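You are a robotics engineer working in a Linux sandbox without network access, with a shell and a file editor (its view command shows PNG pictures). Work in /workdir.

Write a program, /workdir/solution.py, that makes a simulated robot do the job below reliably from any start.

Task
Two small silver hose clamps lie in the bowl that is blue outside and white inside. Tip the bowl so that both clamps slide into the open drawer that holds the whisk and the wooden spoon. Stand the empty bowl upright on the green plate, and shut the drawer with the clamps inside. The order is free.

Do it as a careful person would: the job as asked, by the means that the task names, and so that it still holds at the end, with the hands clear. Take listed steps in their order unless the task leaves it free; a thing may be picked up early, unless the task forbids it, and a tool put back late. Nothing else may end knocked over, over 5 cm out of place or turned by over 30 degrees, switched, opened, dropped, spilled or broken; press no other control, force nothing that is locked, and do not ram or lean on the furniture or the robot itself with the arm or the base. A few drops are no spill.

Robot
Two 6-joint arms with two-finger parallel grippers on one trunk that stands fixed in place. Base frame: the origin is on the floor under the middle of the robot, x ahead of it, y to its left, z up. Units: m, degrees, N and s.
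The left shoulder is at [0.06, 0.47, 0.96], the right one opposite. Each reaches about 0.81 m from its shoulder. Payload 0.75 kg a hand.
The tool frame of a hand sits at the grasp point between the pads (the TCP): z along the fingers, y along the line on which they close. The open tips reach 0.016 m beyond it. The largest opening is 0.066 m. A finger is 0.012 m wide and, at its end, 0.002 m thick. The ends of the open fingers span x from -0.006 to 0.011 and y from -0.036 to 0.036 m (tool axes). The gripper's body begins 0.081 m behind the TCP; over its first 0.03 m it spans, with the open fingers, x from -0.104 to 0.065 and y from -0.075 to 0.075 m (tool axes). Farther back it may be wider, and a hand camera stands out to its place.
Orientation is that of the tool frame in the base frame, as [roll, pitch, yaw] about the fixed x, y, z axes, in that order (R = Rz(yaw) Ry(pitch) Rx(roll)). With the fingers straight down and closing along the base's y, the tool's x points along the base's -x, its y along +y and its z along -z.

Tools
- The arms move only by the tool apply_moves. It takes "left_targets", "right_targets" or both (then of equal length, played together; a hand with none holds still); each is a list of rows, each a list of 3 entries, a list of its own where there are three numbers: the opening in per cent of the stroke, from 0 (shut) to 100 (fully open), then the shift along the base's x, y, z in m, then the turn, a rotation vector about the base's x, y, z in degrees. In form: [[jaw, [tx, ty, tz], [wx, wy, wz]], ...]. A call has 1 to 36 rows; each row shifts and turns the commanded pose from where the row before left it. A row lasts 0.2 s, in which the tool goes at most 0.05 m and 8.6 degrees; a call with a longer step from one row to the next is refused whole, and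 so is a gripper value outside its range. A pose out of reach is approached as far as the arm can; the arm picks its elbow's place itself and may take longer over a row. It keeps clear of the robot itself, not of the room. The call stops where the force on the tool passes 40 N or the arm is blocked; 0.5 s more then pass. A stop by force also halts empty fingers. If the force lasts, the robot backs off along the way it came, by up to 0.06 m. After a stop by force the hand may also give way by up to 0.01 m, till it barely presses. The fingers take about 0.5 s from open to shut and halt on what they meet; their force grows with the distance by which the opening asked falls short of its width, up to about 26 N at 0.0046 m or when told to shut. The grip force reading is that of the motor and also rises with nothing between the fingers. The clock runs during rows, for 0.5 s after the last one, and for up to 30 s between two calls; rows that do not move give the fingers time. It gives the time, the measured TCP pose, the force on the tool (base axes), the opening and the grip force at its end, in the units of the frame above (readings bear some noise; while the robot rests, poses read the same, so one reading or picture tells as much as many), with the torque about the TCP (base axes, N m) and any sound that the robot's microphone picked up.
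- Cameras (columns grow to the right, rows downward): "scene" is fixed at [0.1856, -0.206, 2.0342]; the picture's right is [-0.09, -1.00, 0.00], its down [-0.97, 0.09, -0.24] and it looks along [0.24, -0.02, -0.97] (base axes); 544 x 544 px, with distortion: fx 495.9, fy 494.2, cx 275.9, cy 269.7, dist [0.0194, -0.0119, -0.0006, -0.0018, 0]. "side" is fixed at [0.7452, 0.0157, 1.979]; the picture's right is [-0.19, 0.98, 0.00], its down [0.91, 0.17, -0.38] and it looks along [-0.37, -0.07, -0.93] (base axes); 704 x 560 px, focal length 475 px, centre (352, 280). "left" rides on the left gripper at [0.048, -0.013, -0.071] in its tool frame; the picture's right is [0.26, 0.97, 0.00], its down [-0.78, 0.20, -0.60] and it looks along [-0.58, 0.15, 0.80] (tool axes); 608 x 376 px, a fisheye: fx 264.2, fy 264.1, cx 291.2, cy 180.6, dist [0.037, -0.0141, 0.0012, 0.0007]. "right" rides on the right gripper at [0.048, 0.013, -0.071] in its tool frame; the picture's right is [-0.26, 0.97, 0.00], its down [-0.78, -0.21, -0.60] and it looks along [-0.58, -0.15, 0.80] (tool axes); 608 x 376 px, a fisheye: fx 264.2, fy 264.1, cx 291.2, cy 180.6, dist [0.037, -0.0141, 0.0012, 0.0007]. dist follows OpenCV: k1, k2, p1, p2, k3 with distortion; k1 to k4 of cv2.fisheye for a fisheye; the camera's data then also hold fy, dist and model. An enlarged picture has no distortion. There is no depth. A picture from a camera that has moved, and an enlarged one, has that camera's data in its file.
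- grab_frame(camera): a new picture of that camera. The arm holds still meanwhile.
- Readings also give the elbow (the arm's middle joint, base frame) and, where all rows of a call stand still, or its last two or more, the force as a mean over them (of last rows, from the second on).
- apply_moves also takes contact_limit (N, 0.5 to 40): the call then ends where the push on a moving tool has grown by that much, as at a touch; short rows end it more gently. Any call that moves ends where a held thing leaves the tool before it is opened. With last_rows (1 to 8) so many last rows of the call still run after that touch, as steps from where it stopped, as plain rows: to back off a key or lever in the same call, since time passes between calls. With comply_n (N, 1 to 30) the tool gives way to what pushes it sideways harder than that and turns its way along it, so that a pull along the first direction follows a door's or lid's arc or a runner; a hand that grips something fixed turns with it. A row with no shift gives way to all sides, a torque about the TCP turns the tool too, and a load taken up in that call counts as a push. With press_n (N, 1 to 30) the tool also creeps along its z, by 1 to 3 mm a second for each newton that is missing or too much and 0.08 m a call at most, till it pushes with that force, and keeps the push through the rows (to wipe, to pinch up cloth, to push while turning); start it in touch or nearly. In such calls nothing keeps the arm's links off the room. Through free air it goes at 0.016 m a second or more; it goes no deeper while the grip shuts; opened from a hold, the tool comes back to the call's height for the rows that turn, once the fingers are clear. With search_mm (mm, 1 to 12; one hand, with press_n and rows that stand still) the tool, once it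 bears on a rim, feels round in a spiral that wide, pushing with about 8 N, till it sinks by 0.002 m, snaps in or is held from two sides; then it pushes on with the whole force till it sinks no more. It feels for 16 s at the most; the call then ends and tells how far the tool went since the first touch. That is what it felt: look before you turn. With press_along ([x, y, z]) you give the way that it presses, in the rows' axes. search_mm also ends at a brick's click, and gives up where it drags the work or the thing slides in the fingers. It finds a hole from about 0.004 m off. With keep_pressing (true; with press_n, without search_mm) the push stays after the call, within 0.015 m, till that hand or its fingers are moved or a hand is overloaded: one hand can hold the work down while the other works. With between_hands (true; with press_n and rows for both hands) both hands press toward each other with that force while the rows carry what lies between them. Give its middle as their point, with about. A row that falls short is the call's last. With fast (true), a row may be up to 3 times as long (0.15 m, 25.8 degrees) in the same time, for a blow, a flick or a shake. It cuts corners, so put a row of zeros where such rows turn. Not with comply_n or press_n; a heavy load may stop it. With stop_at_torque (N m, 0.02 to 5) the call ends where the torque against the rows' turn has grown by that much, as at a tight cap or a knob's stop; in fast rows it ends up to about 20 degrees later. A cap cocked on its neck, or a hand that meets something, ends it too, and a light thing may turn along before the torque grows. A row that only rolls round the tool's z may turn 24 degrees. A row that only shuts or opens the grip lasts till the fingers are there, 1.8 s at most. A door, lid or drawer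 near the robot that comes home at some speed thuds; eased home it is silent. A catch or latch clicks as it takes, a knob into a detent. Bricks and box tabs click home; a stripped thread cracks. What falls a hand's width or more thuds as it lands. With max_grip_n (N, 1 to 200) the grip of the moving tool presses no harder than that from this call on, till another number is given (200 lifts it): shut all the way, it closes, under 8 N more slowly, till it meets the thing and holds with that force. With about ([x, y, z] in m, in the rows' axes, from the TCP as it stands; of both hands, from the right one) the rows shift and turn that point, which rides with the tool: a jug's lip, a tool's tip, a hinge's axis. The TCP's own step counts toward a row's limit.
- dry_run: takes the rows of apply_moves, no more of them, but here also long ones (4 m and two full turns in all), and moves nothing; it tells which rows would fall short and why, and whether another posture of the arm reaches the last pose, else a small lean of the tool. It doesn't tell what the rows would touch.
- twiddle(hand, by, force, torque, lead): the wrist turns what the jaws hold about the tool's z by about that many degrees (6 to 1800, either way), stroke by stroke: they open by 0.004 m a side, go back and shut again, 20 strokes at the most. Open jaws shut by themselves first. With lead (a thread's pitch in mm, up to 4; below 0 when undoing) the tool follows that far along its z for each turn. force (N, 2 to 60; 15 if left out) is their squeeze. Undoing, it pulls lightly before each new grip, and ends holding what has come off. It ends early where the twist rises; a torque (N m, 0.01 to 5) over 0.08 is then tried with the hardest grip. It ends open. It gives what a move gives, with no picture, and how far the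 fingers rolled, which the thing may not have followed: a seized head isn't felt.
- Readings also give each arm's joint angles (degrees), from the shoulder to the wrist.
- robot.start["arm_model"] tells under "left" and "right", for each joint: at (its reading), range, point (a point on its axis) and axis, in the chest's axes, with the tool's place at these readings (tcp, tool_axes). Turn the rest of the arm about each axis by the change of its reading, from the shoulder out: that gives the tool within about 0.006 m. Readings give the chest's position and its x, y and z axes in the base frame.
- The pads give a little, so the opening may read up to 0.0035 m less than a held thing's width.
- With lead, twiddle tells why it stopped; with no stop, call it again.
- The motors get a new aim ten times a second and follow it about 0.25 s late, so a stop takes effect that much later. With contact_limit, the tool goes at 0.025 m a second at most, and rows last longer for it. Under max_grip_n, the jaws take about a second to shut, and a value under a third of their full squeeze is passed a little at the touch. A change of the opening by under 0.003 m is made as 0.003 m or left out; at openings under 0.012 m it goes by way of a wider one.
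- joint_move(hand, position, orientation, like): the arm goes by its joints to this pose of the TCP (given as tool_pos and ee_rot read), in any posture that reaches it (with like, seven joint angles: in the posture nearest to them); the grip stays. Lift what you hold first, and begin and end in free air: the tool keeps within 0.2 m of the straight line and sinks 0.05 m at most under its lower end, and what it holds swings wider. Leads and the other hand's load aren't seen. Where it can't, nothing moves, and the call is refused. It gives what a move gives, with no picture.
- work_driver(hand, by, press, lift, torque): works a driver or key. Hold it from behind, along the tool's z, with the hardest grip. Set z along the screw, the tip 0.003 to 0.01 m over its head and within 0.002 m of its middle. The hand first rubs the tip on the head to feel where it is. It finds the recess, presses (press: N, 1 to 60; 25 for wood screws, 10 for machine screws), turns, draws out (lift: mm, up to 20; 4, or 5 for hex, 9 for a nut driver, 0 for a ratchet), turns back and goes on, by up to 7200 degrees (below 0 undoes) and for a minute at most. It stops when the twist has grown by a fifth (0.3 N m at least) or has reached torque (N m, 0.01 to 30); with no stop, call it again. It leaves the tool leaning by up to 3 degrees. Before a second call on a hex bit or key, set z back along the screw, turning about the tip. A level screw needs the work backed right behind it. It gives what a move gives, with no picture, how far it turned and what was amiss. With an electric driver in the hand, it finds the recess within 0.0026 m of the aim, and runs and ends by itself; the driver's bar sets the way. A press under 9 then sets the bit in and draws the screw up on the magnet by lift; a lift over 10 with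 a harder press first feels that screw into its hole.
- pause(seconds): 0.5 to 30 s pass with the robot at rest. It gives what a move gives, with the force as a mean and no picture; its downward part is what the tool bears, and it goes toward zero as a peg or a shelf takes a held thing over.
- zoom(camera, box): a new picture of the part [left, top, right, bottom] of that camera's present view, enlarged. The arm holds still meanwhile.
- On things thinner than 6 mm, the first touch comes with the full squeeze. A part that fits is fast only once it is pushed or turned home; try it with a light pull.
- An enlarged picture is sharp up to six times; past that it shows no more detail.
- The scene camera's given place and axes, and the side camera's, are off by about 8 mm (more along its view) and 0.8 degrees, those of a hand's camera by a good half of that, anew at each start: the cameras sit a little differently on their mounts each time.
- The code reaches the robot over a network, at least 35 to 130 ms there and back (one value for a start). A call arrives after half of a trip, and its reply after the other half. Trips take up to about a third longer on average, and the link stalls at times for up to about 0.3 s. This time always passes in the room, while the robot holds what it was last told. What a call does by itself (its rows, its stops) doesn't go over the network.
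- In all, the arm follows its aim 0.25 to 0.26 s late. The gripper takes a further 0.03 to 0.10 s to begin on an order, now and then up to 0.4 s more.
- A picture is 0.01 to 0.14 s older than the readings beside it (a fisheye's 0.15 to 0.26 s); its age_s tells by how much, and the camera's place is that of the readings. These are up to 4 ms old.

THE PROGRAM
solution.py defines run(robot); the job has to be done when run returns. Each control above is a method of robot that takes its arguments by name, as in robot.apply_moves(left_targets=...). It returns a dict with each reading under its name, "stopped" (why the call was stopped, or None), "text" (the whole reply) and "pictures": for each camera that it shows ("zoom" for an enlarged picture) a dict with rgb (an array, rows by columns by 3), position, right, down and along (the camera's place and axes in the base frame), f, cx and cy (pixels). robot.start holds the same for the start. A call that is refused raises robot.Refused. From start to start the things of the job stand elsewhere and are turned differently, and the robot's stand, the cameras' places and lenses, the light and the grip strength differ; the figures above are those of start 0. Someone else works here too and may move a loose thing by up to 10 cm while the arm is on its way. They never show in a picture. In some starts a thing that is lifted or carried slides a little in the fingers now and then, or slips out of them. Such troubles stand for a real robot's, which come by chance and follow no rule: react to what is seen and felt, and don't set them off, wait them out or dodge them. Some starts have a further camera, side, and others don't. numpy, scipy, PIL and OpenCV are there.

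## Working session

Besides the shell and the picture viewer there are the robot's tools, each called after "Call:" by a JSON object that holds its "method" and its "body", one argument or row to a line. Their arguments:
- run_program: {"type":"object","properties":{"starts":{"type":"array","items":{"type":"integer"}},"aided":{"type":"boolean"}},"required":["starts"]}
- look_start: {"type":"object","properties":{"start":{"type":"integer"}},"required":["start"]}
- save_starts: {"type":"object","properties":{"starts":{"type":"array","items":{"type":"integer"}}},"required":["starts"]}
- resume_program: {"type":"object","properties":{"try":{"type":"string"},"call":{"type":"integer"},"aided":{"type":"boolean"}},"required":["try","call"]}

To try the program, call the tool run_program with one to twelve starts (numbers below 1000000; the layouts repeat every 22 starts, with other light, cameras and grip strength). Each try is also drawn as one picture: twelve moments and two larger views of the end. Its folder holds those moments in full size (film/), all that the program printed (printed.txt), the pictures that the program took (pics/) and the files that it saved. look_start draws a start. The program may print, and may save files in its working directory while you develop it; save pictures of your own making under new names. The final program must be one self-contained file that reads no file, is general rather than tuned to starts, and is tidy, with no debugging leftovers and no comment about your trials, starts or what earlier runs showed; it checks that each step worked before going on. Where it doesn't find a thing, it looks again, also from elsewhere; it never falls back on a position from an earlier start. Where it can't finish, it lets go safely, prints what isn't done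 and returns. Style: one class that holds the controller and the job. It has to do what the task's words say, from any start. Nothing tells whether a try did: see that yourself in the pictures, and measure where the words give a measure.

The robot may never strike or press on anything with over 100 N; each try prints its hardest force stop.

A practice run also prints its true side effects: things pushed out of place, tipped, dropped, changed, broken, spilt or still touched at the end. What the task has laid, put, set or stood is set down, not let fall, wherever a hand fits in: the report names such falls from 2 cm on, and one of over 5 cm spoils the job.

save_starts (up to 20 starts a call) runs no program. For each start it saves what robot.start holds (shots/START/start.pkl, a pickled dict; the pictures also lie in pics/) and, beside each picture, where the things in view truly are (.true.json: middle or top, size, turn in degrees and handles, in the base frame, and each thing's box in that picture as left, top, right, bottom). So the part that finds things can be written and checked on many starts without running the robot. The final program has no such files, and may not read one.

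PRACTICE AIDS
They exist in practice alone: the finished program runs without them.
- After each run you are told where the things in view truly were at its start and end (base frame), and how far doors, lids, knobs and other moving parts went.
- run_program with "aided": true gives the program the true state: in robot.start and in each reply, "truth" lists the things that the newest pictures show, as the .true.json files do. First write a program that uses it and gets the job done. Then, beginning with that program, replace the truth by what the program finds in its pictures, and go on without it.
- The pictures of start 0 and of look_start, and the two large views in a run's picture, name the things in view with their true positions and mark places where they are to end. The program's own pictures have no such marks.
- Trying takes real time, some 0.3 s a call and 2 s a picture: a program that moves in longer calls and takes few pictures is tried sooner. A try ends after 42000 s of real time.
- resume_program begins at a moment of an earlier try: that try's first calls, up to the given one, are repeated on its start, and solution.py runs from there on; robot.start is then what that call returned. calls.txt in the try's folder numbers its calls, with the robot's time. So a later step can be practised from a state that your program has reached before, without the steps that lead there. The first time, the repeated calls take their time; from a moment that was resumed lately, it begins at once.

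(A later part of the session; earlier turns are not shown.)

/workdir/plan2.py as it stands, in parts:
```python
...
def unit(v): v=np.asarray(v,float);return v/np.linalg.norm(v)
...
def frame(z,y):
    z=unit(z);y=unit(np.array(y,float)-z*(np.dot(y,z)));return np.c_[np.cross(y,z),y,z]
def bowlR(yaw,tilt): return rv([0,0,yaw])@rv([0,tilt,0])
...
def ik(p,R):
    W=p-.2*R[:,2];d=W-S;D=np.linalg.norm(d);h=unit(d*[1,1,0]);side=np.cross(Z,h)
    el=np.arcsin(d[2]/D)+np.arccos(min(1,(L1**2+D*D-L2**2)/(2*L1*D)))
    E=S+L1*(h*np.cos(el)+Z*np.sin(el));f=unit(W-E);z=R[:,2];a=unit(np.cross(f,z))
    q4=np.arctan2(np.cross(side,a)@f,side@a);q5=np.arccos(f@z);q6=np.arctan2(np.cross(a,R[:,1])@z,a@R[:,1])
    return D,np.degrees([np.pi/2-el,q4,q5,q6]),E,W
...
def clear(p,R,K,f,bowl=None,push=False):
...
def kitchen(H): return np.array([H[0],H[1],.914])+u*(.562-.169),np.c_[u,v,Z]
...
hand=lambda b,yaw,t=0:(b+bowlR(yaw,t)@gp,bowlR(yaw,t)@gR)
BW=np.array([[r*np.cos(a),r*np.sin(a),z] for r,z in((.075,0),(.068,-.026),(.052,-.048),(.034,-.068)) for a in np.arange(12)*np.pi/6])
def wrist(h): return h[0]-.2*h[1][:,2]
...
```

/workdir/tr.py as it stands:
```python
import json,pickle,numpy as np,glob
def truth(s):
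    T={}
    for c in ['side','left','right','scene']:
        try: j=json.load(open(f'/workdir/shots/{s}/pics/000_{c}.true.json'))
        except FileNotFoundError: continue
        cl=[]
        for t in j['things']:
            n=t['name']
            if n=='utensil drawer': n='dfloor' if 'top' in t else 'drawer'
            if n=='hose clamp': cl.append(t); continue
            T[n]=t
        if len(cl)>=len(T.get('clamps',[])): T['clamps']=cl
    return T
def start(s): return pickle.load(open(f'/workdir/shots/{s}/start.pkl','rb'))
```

View /workdir/pics/a.png

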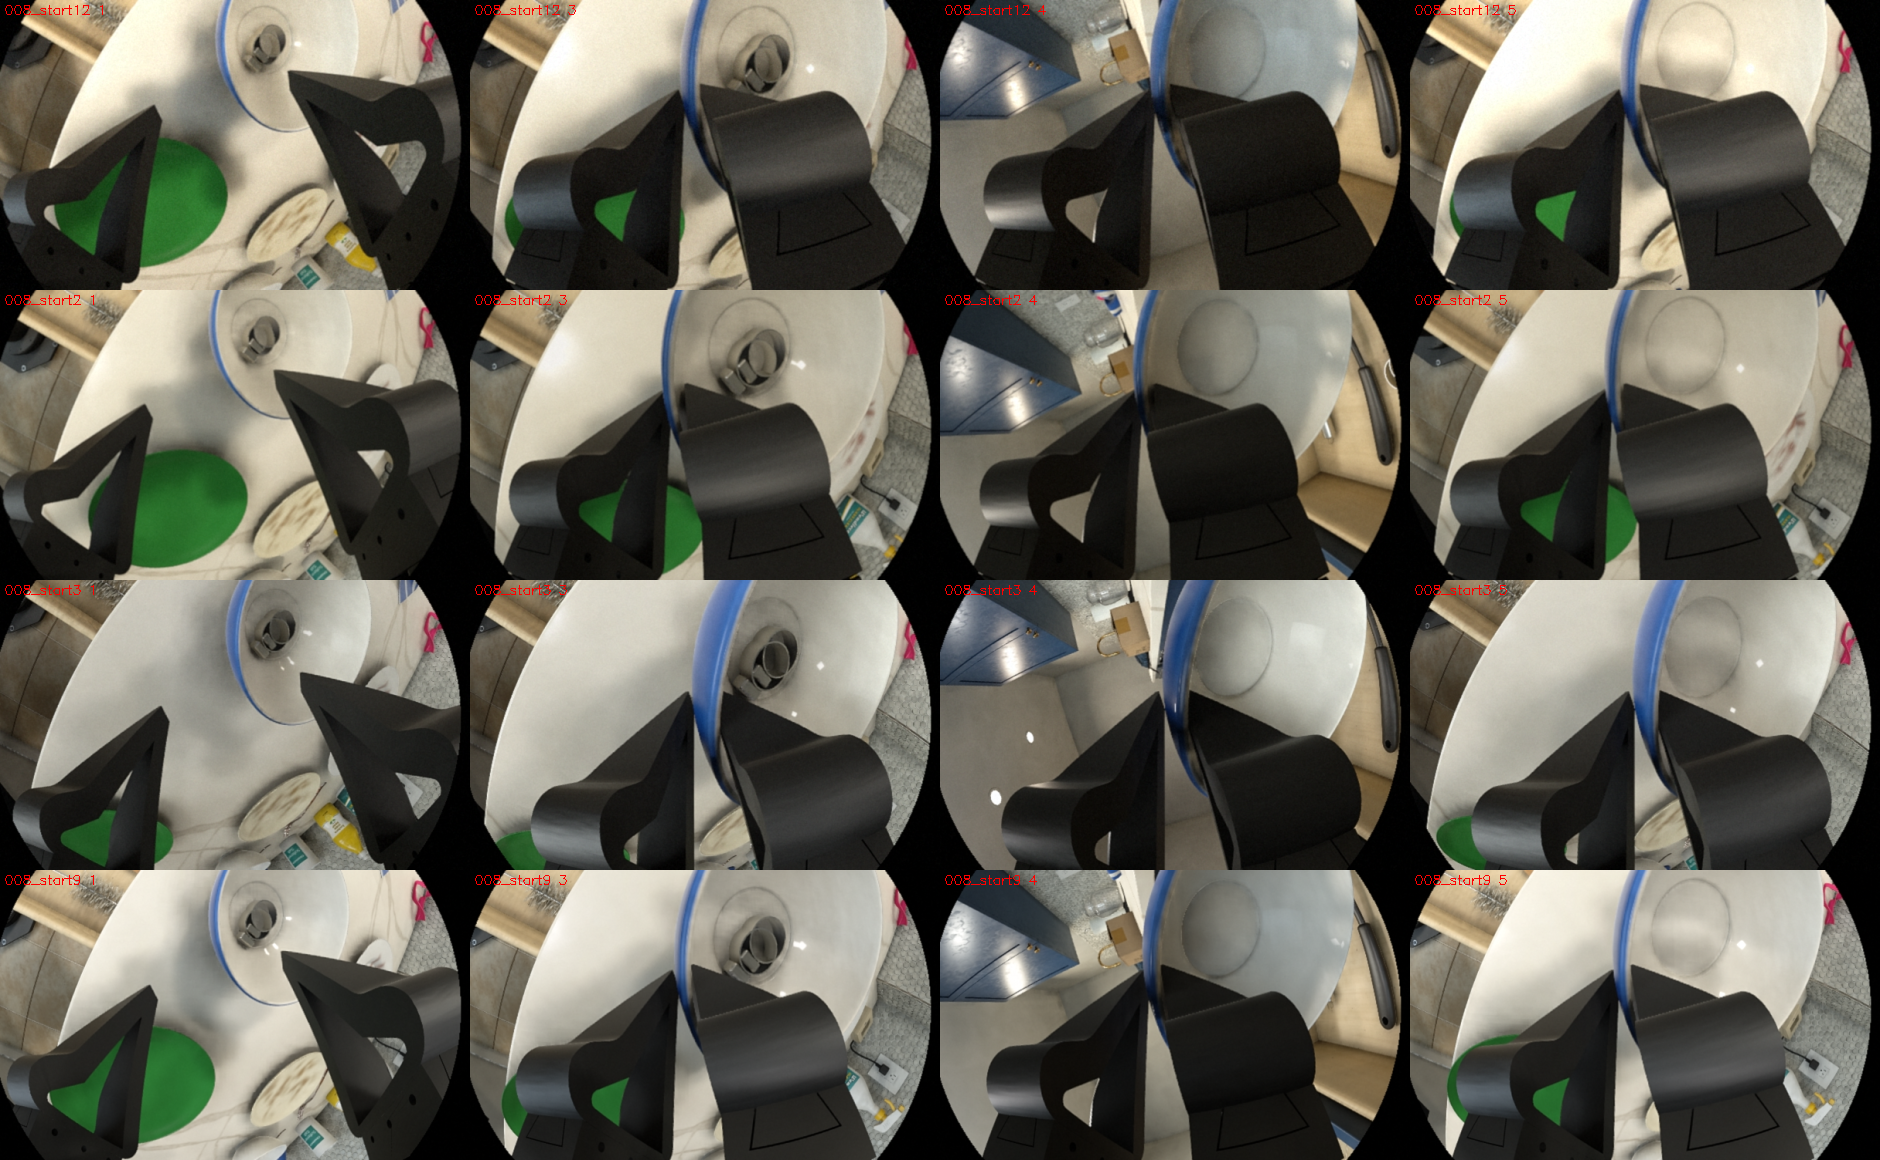

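```bash
cd /workdir && cat > plan3.py <<'E'
from plan2 import *
import plan2
from tr import *
m=start(0)['arm_model']['right'];print([j['range'] for j in m['joints']] if 'joints' in m else m)
al=np.radians(29);plan2.gp=np.array([-.066,0,-.024]);plan2.gR=frame([np.sin(al),0,-np.cos(al)],[1,0,0])
def pourpath(B,K,f,lu,lv,dl,lz,reach=.53,up=.07,pw=3):
    O,A=K;D=O+A@[f+lu,lv,0];a0=np.arctan2(*(B-S)[1::-1]);aD=np.arctan2(*(D-S)[1::-1]);a1=aD+np.radians(180-dl)
    out=[]
    for th in np.arange(50,131,5):
        D[2]=lz(th);t=np.radians(th);c=D-bowlR(a1,t)@[.075,0,0];W=wrist(hand(c,a1,t))-S
        ex=np.linalg.norm(W[:2])-np.sqrt(reach**2-W[2]**2)
        if ex>0:c=c-unit(W*[1,1,0])*ex
        out.append((c,a1,t))
    W0=wrist(hand(B+Z*up,a0));W1=wrist(hand(*out[0]));sw=[]
    for k in np.linspace(0,1,26)[:-1]:
        yw=a0+(a1-a0)*k;t=out[0][2]*k**3;W=W0+(W1-W0)*[k,k,k**pw];sw.append((W-wrist(hand(np.zeros(3),yw,t)),yw,t))
    return sw,out
def cl(b,K,f): return clear(*hand(*b),K,f,b[0]+BW@bowlR(*b[1:]).T)
if __name__=='__main__':
  print('plate dist',sorted(round(float(np.linalg.norm((np.array(truth(s)['side plate']['centre'])-S)[:2])),2) for s in range(22)))
  for off in((0,0),(0,-.0707),(.035,-.035),(0,-.212)):
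    H=np.array([.351,.112])+off;K=kitchen(H);f=.022-.38;B=np.array([.658+off[0],-.304+off[1],.982])
    print('==',off)
    for lu,lv,dl,up,pw in((.21,.02,27,.07,3),(.19,.02,27,.08,3),(.19,.02,27,.08,5)):
        sw,out=pourpath(B,K,f,lu,lv,dl,lambda th:np.interp(th,[50,80,100,125],[.88,.83,.83,.87]),up=up,pw=pw)
        res=[cl(b,K,f) for b in sw+out];Q=np.array([r[1] for r in res])
        print(lu,lv,dl,'D',round(max(r[0] for r in res),3),Q.min(0).round(),Q.max(0).round(),' '.join(f'{int(r[2]*1000)}{r[3][0]}' for r in res[::2]))
        print('     lip',[tuple(((b[0]+bowlR(*b[1:])@[.075,0,0]-K[0])@K[1]*100).round().astype(int).tolist()) for b in out[::2]])
E
python3 plan3.py
```

```text
{'at': [36.75, -6.74, 0.0, 77.42, -0.02, 109.74, 36.65], 'range': [[-175.0, 175.0], [-104.0, 70.0], [0.0, 0.0], [2.0, 178.0], [-175.0, 175.0], [-105.0, 126.0], [-175.0, 175.0]], 'point': [[0.06, -0.47, -0.0481], [0.06, -0.47, 0.0], [0.06, -0.47, 0.0], [0.0792, -0.4557, 0.3049], [0.2304, -0.3428, 0.3711], [0.306, -0.2863, 0.4042], [0.3054, -0.2868, 0.2994]], 'axis': [[0.0, 0.0, 1.0], [-0.5984, 0.8012, 0.0], [0.0, 0.0, 0.0], [-0.5984, 0.8012, 0.0], [0.7561, 0.5647, 0.3309], [-0.5983, 0.8013, -0.0004], [-0.0057, -0.0047, -1.0]], 'slides': [False, False, False, False, False, False, False], 'tcp': [0.3049, -0.2872, 0.2044], 'tool_axes': [[-1.0, -0.0009, 0.0049], [-0.0009, 1.0, -0.0047], [-0.0049, -0.0047, -1.0]]}
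plate dist [0.36, 0.37, 0.4, 0.4, 0.41, 0.41, 0.42, 0.42, 0.43, 0.43, 0.44, 0.44, 0.44, 0.44, 0.44, 0.45, 0.45, 0.46, 0.47, 0.47, 0.48, 0.49]
== (0, 0)
0.21 0.02 27 D 0.53 [  31. -134.   33.  -62.] [48. 23. 89. 90.] 70t 69t 69t 68t 87t 117t 138t 145t 128w 108w 90w 77w 73w 67t 64t 66t 63i 63i 71i 87i 98t
     lip [(-16, -16, -3), (-15, -11, -5), (-15, -6, -7), (-15, -1, -8), (-15, 2, -8), (-15, 2, -8), (-15, 2, -7), (-15, 2, -5), (-15, 2, -4)]
0.19 0.02 27 D 0.53 [  31. -134.   33.  -62.] [48. 23. 90. 90.] 80t 79t 79t 78t 99t 129t 150t 154t 135w 115w 95w 80w 75w 83t 82t 72i 63i 63i 71i 87i 95f
     lip [(-18, -16, -3), (-17, -11, -5), (-17, -6, -7), (-17, -1, -8), (-17, 2, -8), (-17, 2, -8), (-17, 2, -7), (-17, 2, -5), (-17, 2, -4)]
0.19 0.02 27 D 0.532 [  31. -134.   33.  -62.] [48. 23. 92. 90.] 80t 79t 79t 79t 100t 131t 153t 161t 143w 124w 104w 88w 78w 83t 82t 72i 63i 63i 71i 87i 95f
     lip [(-18, -16, -3), (-17, -11, -5), (-17, -6, -7), (-17, -1, -8), (-17, 2, -8), (-17, 2, -8), (-17, 2, -7), (-17, 2, -5), (-17, 2, -4)]
== (0, -0.0707)
0.21 0.02 27 D 0.53 [  28. -133.   32.  -62.] [45. 23. 88. 90.] 69t 69t 69t 67t 86t 116t 141t 146t 141w 119w 101w 92w 83t 73t 67t 67t 63i 63i 71i 87i 99f
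     lip [(-17, -11, -3), (-16, -7, -5), (-15, -2, -7), (-15, 2, -8), (-15, 2, -8), (-15, 2, -8), (-15, 2, -7), (-15, 2, -5), (-15, 2, -4)]
0.19 0.02 27 D 0.53 [  28. -133.   32.  -62.] [45. 23. 89. 90.] 79t 79t 79t 78t 97t 128t 153t 156t 148w 125w 106w 96w 95w 89t 84i 72i 63i 63i 71i 87i 91f
     lip [(-19, -11, -3), (-18, -6, -5), (-17, -1, -7), (-17, 2, -8), (-17, 2, -8), (-17, 2, -8), (-17, 2, -7), (-17, 2, -5), (-17, 2, -4)]
0.19 0.02 27 D 0.53 [  28. -133.   32.  -62.] [45. 23. 91. 90.] 79t 79t 79t 78t 99t 130t 156t 162t 155f 134w 115w 103w 98w 89t 84i 72i 63i 63i 71i 87i 91f
     lip [(-19, -11, -3), (-18, -6, -5), (-17, -1, -7), (-17, 2, -8), (-17, 2, -8), (-17, 2, -8), (-17, 2, -7), (-17, 2, -5), (-17, 2, -4)]
== (0.035, -0.035)
0.21 0.02 27 D 0.541 [  35. -134.   33.  -62.] [48. 23. 90. 90.] 69t 69t 69t 68t 88t 118t 143t 146t 130w 109w 90w 77w 72w 79t 72t 71t 63i 63i 71i 87i 99f
     lip [(-18, -16, -3), (-17, -12, -5), (-16, -7, -7), (-15, -2, -8), (-15, 2, -8), (-15, 2, -8), (-15, 2, -7), (-15, 2, -5), (-15, 2, -4)]
0.19 0.02 27 D 0.546 [  35. -134.   33.  -62.] [48. 23. 91. 90.] 79t 79t 79t 78t 99t 130t 155t 156t 137w 115w 95w 80w 74w 82w 84i 72i 63i 63i 71i 87i 91f
     lip [(-19, -16, -3), (-18, -11, -5), (-17, -6, -7), (-17, -1, -8), (-17, 2, -8), (-17, 2, -8), (-17, 2, -7), (-17, 2, -5), (-17, 2, -4)]
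0.19 0.02 27 D 0.546 [  35. -134.   33.  -62.] [48. 23. 93. 90.] 79t 79t 79t 79t 100t 132t 157t 162t 145w 125w 105w 88w 77w 82w 84i 72i 63i 63i 71i 87i 91f
     lip [(-19, -16, -3), (-18, -11, -5), (-17, -6, -7), (-17, -1, -8), (-17, 2, -8), (-17, 2, -8), (-17, 2, -7), (-17, 2, -5), (-17, 2, -4)]
== (0, -0.212)
0.21 0.02 27 D 0.53 [  26. -130.   30.  -62.] [41. 23. 88. 90.] 70t 69t 69t 67t 75t 105t 130t 146t 147t 135f 127f 110t 81t 61t 53t 61t 63i 63i 71i 87i 89f
     lip [(-17, -4, -3), (-15, 1, -5), (-15, 2, -7), (-15, 2, -8), (-15, 2, -8), (-15, 2, -8), (-15, 2, -7), (-15, 2, -5), (-15, 2, -4)]
0.19 0.02 27 D 0.53 [  25. -130.   30.  -62.] [41. 23. 89. 90.] 80t 79t 79t 77t 87t 117t 143t 157t 149f 133f 122f 118i 97t 79t 75t 72i 63i 63i 71i 87i 84f
     lip [(-19, -3, -3), (-17, 1, -5), (-17, 2, -7), (-17, 2, -8), (-17, 2, -8), (-17, 2, -8), (-17, 2, -7), (-17, 2, -5), (-17, 2, -4)]
0.19 0.02 27 D 0.53 [  25. -130.   30.  -62.] [41. 23. 91. 90.] 80t 79t 79t 77t 88t 119t 146t 163t 155f 140f 130f 126t 97t 79t 75t 72i 63i 63i 71i 87i 84f
     lip [(-19, -3, -3), (-17, 1, -5), (-17, 2, -7), (-17, 2, -8), (-17, 2, -8), (-17, 2, -8), (-17, 2, -7), (-17, 2, -5), (-17, 2, -4)]
```

```bash
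cd /workdir && cat > plan4.py <<'E'
from plan2 import *
for off in((0,0),(0,-.0707),(.035,-.035),(0,-.212)):
  H=np.array([.351,.112])+off;K=kitchen(H);f=.022-.38
  print('==',off)
  for end,p0,p1,vv in((-.03,12,68,-.11),(-.07,15,72,-.11),(-.07,20,75,-.11)):
    def push(uu,dz=0):
        k=np.clip((uu-f)/(end-f),0,1);tip=K[0]+K[1]@[uu,vv,-.122+dz];pit=np.radians(p0+(p1-p0)*k)
        for b in np.radians(np.arange(0,60,1)):
            z=(u*np.sin(pit)-Z*np.cos(pit))*np.cos(b)+v*np.sin(b);R=frame(z,-v);p=tip-.016*z
            if ik(p,R)[0]<.53:break
        return p,R
    for e in(0,.035):
      K2=(K[0]-u*e,K[1]);res=[clear(*push(x),K2,max(f,x+e)) for x in np.linspace(f-.065,.022-e,16)];Q=np.array([r[1] for r in res])
      print(end,p0,p1,e,round(max(r[0] for r in res),3),Q.min(0).round(),Q.max(0).round(),' '.join(f'{int(r[2]*1000)}{r[3][0]}' for r in res))
E
python3 plan4.py; grep -h -A0 -E "^(push|home)" runs/007_start*/printed.txt | cut -c1-170 | awk '{$2="";print}' | head -60
```

```text
== (0, 0)
-0.03 12 68 0 0.529 [ 56. -74.  58. -60.] [ 68. -16.  79. -49.] 17b 23b 25b 18b 21b 39b 50b 58b 72f 76f 79f 81h 76h 72h 71h 43t
-0.03 12 68 0.035 0.53 [ 57. -71.  58. -60.] [ 68. -16.  79. -49.] 17b 23b 25b 20b 17b 31b 49b 54b 64b 73f 76f 79f 80h 76h 67t 43t
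-0.07 15 72 0 0.53 [ 57. -77.  59. -57.] [ 71. -19.  85. -46.] 10b 15b 18b 9b 16b 34b 32b 48b 68b 81f 77h 72h 67h 67h 67h 50t
-0.07 15 72 0.035 0.53 [ 57. -74.  59. -57.] [ 71. -20.  85. -46.] 10b 15b 18b 12b 9b 28b 31b 38b 55b 74b 81h 76h 71h 67h 67h 50t
-0.07 20 75 0 0.53 [ 58. -79.  60. -54.] [ 73. -25.  87. -42.] 0b 2b 6b 0b 12b 20b 23b 43b 66b 78b 74h 69h 65h 65h 65h 54t
-0.07 20 75 0.035 0.53 [ 58. -76.  60. -54.] [ 73. -26.  87. -42.] 0b 2b 5b 0b 6b 24b 17b 33b 52b 72b 78b 73h 69h 65h 65h 54t
== (0, -0.0707)
-0.03 12 68 0 0.514 [ 49. -81.  64. -63.] [ 62. -12.  72. -42.] 30b 30b 30b 22b 26b 42b 54b 60b 72f 76f 79f 81h 76h 72h 71h 43t
-0.03 12 68 0.035 0.514 [ 49. -78.  64. -63.] [ 62. -12.  72. -42.] 30b 30b 30b 24b 23b 35b 52b 55b 64b 73f 76f 79f 80h 76h 67t 43t
-0.07 15 72 0 0.519 [ 50. -84.  65. -61.] [ 64. -14.  79. -39.] 23b 23b 23b 14b 22b 40b 39b 52b 70b 81f 77h 72h 67h 67h 67h 50t
-0.07 15 72 0.035 0.519 [ 50. -81.  66. -61.] [ 64. -14.  79. -39.] 23b 23b 23b 16b 17b 33b 37b 43b 58b 76b 81h 76h 71h 67h 67h 50t
-0.07 20 75 0 0.527 [ 52. -86.  69. -58.] [ 66. -18.  81. -37.] 12b 12b 12b 2b 20b 26b 32b 50b 69b 79h 74h 69h 65h 65h 65h 54t
-0.07 20 75 0.035 0.527 [ 52. -82.  69. -57.] [ 65. -18.  81. -37.] 12b 12b 12b 5b 14b 29b 27b 40b 57b 75b 78h 73h 69h 65h 65h 54t
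== (0.035, -0.035)
-0.03 12 68 0 0.529 [ 56. -77.  63. -66.] [ 69. -13.  75. -51.] 25b 27b 36b 46b 60b 65f 67f 70f 72f 76f 79f 81h 76h 72h 71h 43t
-0.03 12 68 0.035 0.53 [ 56. -75.  63. -66.] [ 68. -13.  75. -51.] 25b 27b 34b 44b 54b 64f 66f 68f 71f 73f 76f 79f 80h 76h 67t 43t
-0.07 15 72 0 0.529 [ 56. -80.  64. -64.] [ 71. -17.  81. -48.] 18b 20b 28b 39b 56b 64b 70f 74f 77f 81f 77h 72h 67h 67h 67h 50t
-0.07 15 72 0.035 0.53 [ 57. -78.  64. -64.] [ 70. -17.  81. -48.] 18b 20b 26b 37b 49b 62b 67b 72f 75f 78f 81h 76h 71h 67h 67h 50t
-0.07 20 75 0 0.53 [ 57. -83.  64. -60.] [ 72. -22.  83. -47.] 4b 7b 16b 32b 47b 52b 67b 76f 80f 79h 74h 69h 65h 65h 65h 54t
-0.07 20 75 0.035 0.528 [ 57. -80.  64. -60.] [ 72. -22.  83. -47.] 4b 7b 13b 28b 46b 49b 58b 74f 77f 81f 78h 73h 69h 65h 65h 54t
== (0, -0.212)
-0.03 12 68 0 0.401 [  31. -100.   47.  -67.] [ 55. -15.  62. -28.] 30b 30b 30b 22b 26b 42b 54b 60b 72f 76f 79f 81h 76h 72h 71h 43t
-0.03 12 68 0.035 0.388 [ 31. -97.  47. -67.] [ 53. -15.  62. -28.] 30b 30b 30b 24b 23b 35b 52b 55b 64b 73f 76f 79f 80h 76h 67t 43t
-0.07 15 72 0 0.402 [  32. -103.   48.  -63.] [ 57. -18.  70. -23.] 23b 23b 23b 14b 22b 40b 39b 52b 70b 81f 77h 72h 67h 67h 67h 50t
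-0.07 15 72 0.035 0.39 [ 32. -99.  49. -63.] [ 56. -18.  70. -23.] 23b 23b 23b 16b 17b 33b 37b 43b 58b 76b 81h 76h 71h 67h 67h 50t
-0.07 20 75 0 0.404 [  33. -104.   51.  -57.] [ 59. -22.  73. -22.] 12b 12b 12b 2b 20b 26b 32b 50b 69b 79h 74h 69h 65h 65h 65h 54t
-0.07 20 75 0.035 0.393 [  33. -101.   51.  -57.] [ 58. -22.  73. -22.] 12b 12b 12b 5b 14b 29b 27b 40b 57b 75b 78h 73h 69h 65h 65h 54t
push  [ 0.315 -0.01 0.807] err [-0.011 0.002 -0.003] [-0.2 2.2 0.4] None [ 68 46 70 -18 67 -61] [-6.4, -1.9, 2.8] 0.0 22.2 []
-- 
push  [ 0.431 -0.124 0.803] err [-0.007 0.004 -0.001] [0.4 1.9 0.4] None [ 59 50 72 -44 77 -58] [1.5, 8.8, 2.7] 0.0 21.9 []
-- 
push  [ 0.516 -0.209 0.798] err [-0.006 0.006 -0.002] [0.1 2. 0.5] None [ 51 57 74 -68 79 -52] [-10.1, -7.2, 6.3] 0.0 21.8 []
-- 
home  [ 0.534 -0.226 0.798] err [-0.006 0.006 -0.001] [0.1 1.6 0.1] None [ 48 57 74 -70 78 -51] [2.2, 8.4, 1.4] 0.0 21.4 []
-- 
home  [ 0.544 -0.237 0.798] err [-0.006 0.006 -0.001] [0.1 1.3 0.1] None [ 47 57 75 -71 76 -51] [-0.2, 7.4, 2.7] 0.0 21.2 []
-- 
home  [ 0.555 -0.247 0.798] err [-0.004 0.002 -0.002] [ 0.1 1.3 -0.5] None [ 44 57 75 -72 75 -52] [-2.6, 3.4, 2.9] 0.0 22.0 ['heard: click']
-- 
push  [ 0.315 -0.01 0.807] err [-0.01 0.004 -0.002] [0.7 0.9 1. ] None [ 69 45 71 -19 66 -60] [-2.3, 7.6, 2.9] 0.0 25.8 []
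-- 
push  [ 0.431 -0.124 0.803] err [-0.007 0.006 -0.001] [0.9 0.8 1.3] None [ 60 50 73 -45 76 -57] [-0.6, 6.7, 3.1] 0.0 25.7 []
-- 
push  [ 0.516 -0.209 0.798] err [-0.006 0.008 -0.002] [0.6 0.8 1.3] None [ 51 56 75 -69 78 -50] [-3.0, 1.9, 4.0] 0.0 25.9 []
-- 
home  [ 0.534 -0.226 0.798] err [-0.006 0.008 -0.002] [0.5 0.9 1.3] None [ 49 57 76 -71 76 -50] [-2.2, 4.6, 3.9] 0.0 25.7 []
-- 
home  [ 0.544 -0.237 0.798] err [-0.006 0.008 -0.002] [0.1 0.8 1.4] None [ 47 57 76 -72 75 -50] [0.7, 9.4, 2.3] 0.0 26.0 []
-- 
home  [ 0.555 -0.247 0.798] err [-0.002 0.001 -0.002] [0. 0.8 0.5] None [ 44 57 76 -74 74 -51] [4.1, 4.7, 2.8] 0.0 25.8 ['heard: click']
-- 
push  [ 0.316 -0.22 0.807] err [-0.006 0.003 0. ] [0.8 1.5 0.3] None [ 54 20 118 -21 47 -66] [-0.1, 8.5, 0.5] 0.0 22.8 []
-- 
push  [ 0.431 -0.336 0.803] err [-0.006 0.003 0.002] [1.3 1.1 0.1] None [ 42 27 119 -63 52 -44] [-5.7, 0.4, 4.6] 0.0 22.9 []
-- 
push  [ 0.516 -0.421 0.798] err [-0.008 0.001 -0. ] [0.9 1.7 0.2] None [ 29 40 115 -93 61 -29] [-14.0, -3.7, 8.2] 0.0 22.4 []
-- 
home  [ 0.534 -0.438 0.798] err [-0.008 0.001 -0.001] [1. 1.6 0.2] None [ 26 41 113 -96 60 -29] [-12.6, -0.5, 6.9] 0.0 22.8 []
-- 
home  [ 0.544 -0.449 0.798] err [-0.008 0.001 -0.001] [1. 1.5 0.3] None [ 24 41 112 -98 59 -30] [-16.1, -1.4, 8.6] 0.0 22.6 []
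-- 
home  [ 0.555 -0.459 0.798] err [-0.008 0. -0.001] [1. 1.6 0.1] None [ 21 42 110 -99 58 -31] [-14.4, -2.0, 6.3] 0.0 22.9 []
-- 
home  [ 0.565 -0.47 0.798] err [-0.007 -0.001 0. ] [1. 1.4 0.1] None [ 19 42 109 -100 57 -32] [-16.4, -1.5, 9.4] 0.0 22.1 ['heard: click']
-- 
push  [ 0.316 -0.078 0.807] err [-0.01 0.003 -0.011] [-0.4 2.4 0.5] None [ 64 39 84 -16 64 -64] [2.7, 15.7, -6.1] 0.0 25.5 []
-- 
push  [ 0.431 -0.194 0.803] err [-0.006 0.007 0.002] [1.3 1.5 0.6] None [ 55 41 91 -48 67 -53] [-1.1, 5.9, 2.9] 0.0 26.3 []
-- 
push  [ 0.516 -0.279 0.798] err [-0.008 0.006 0. ] [0.6 2.1 0.9] None [ 46 49 92 -74 71 -44] [-13.3, -8.7, 7.1] 0.0 25.4 []
-- 
home  [ 0.534 -0.296 0.798] err [-0.008 0.005 0.001] [0.3 1.9 0.4] None [ 43 49 91 -76 71 -44] [-14.3, -5.2, 6.9] 0.0 25.8 []
-- 
home  [ 0.544 -0.307 0.798] err [-0.005 -0.001 0. ] [ 0.2 1.7 -0.3] None [ 40 50 91 -78 70 -44] [-11.9, -7.7, 8.6] 0.0 26.1 ['heard: click']
-- 
push  [ 0.315 -0.01 0.807] err [-0.012 0.002 -0.001] [-0.1 2. 0.6] None [ 68 46 70 -18 67 -61] [-5.4, -2.1, 1.8] 0.0 24.6 []
-- 
push  [ 0.431 -0.124 0.803] err [-0.009 0.005 0.001] [0.4 1.8 0.5] None [ 60 50 72 -44 77 -58] [0.5, 8.3, 3.1] 0.0 24.5 []
-- 
push  [ 0.516 -0.209 0.798] err [-0.008 0.006 0. ] [0.4 1.5 0.4] None [ 51 56 75 -68 79 -51] [0.6, 6.8, 2.4] 0.0 24.0 []
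-- 
home  [ 0.534 -0.226 0.798] err [-0.008 0.007 0. ] [0.3 1.4 0.2] None [ 49 56 75 -70 78 -51] [-6.6, 0.6, 5.2] 0.0 23.9 []
-- 
home  [ 0.544 -0.237 0.798] err [-0.007 0.005 0. ] [0.3 1.1 0. ] None [ 47 57 75 -71 76 -51] [-2.6, 5.8, 3.8] 0.0 24.4 []
-- 
home  [ 0.555 -0.247 0.798] err [-0.005 0.001 -0.001] [ 0.3 1.3 -0.8] None [ 44 57 75 -72 75 -51] [-0.1, 4.8, 2.9] 0.0 24.3 ['heard: click']
-- 
```

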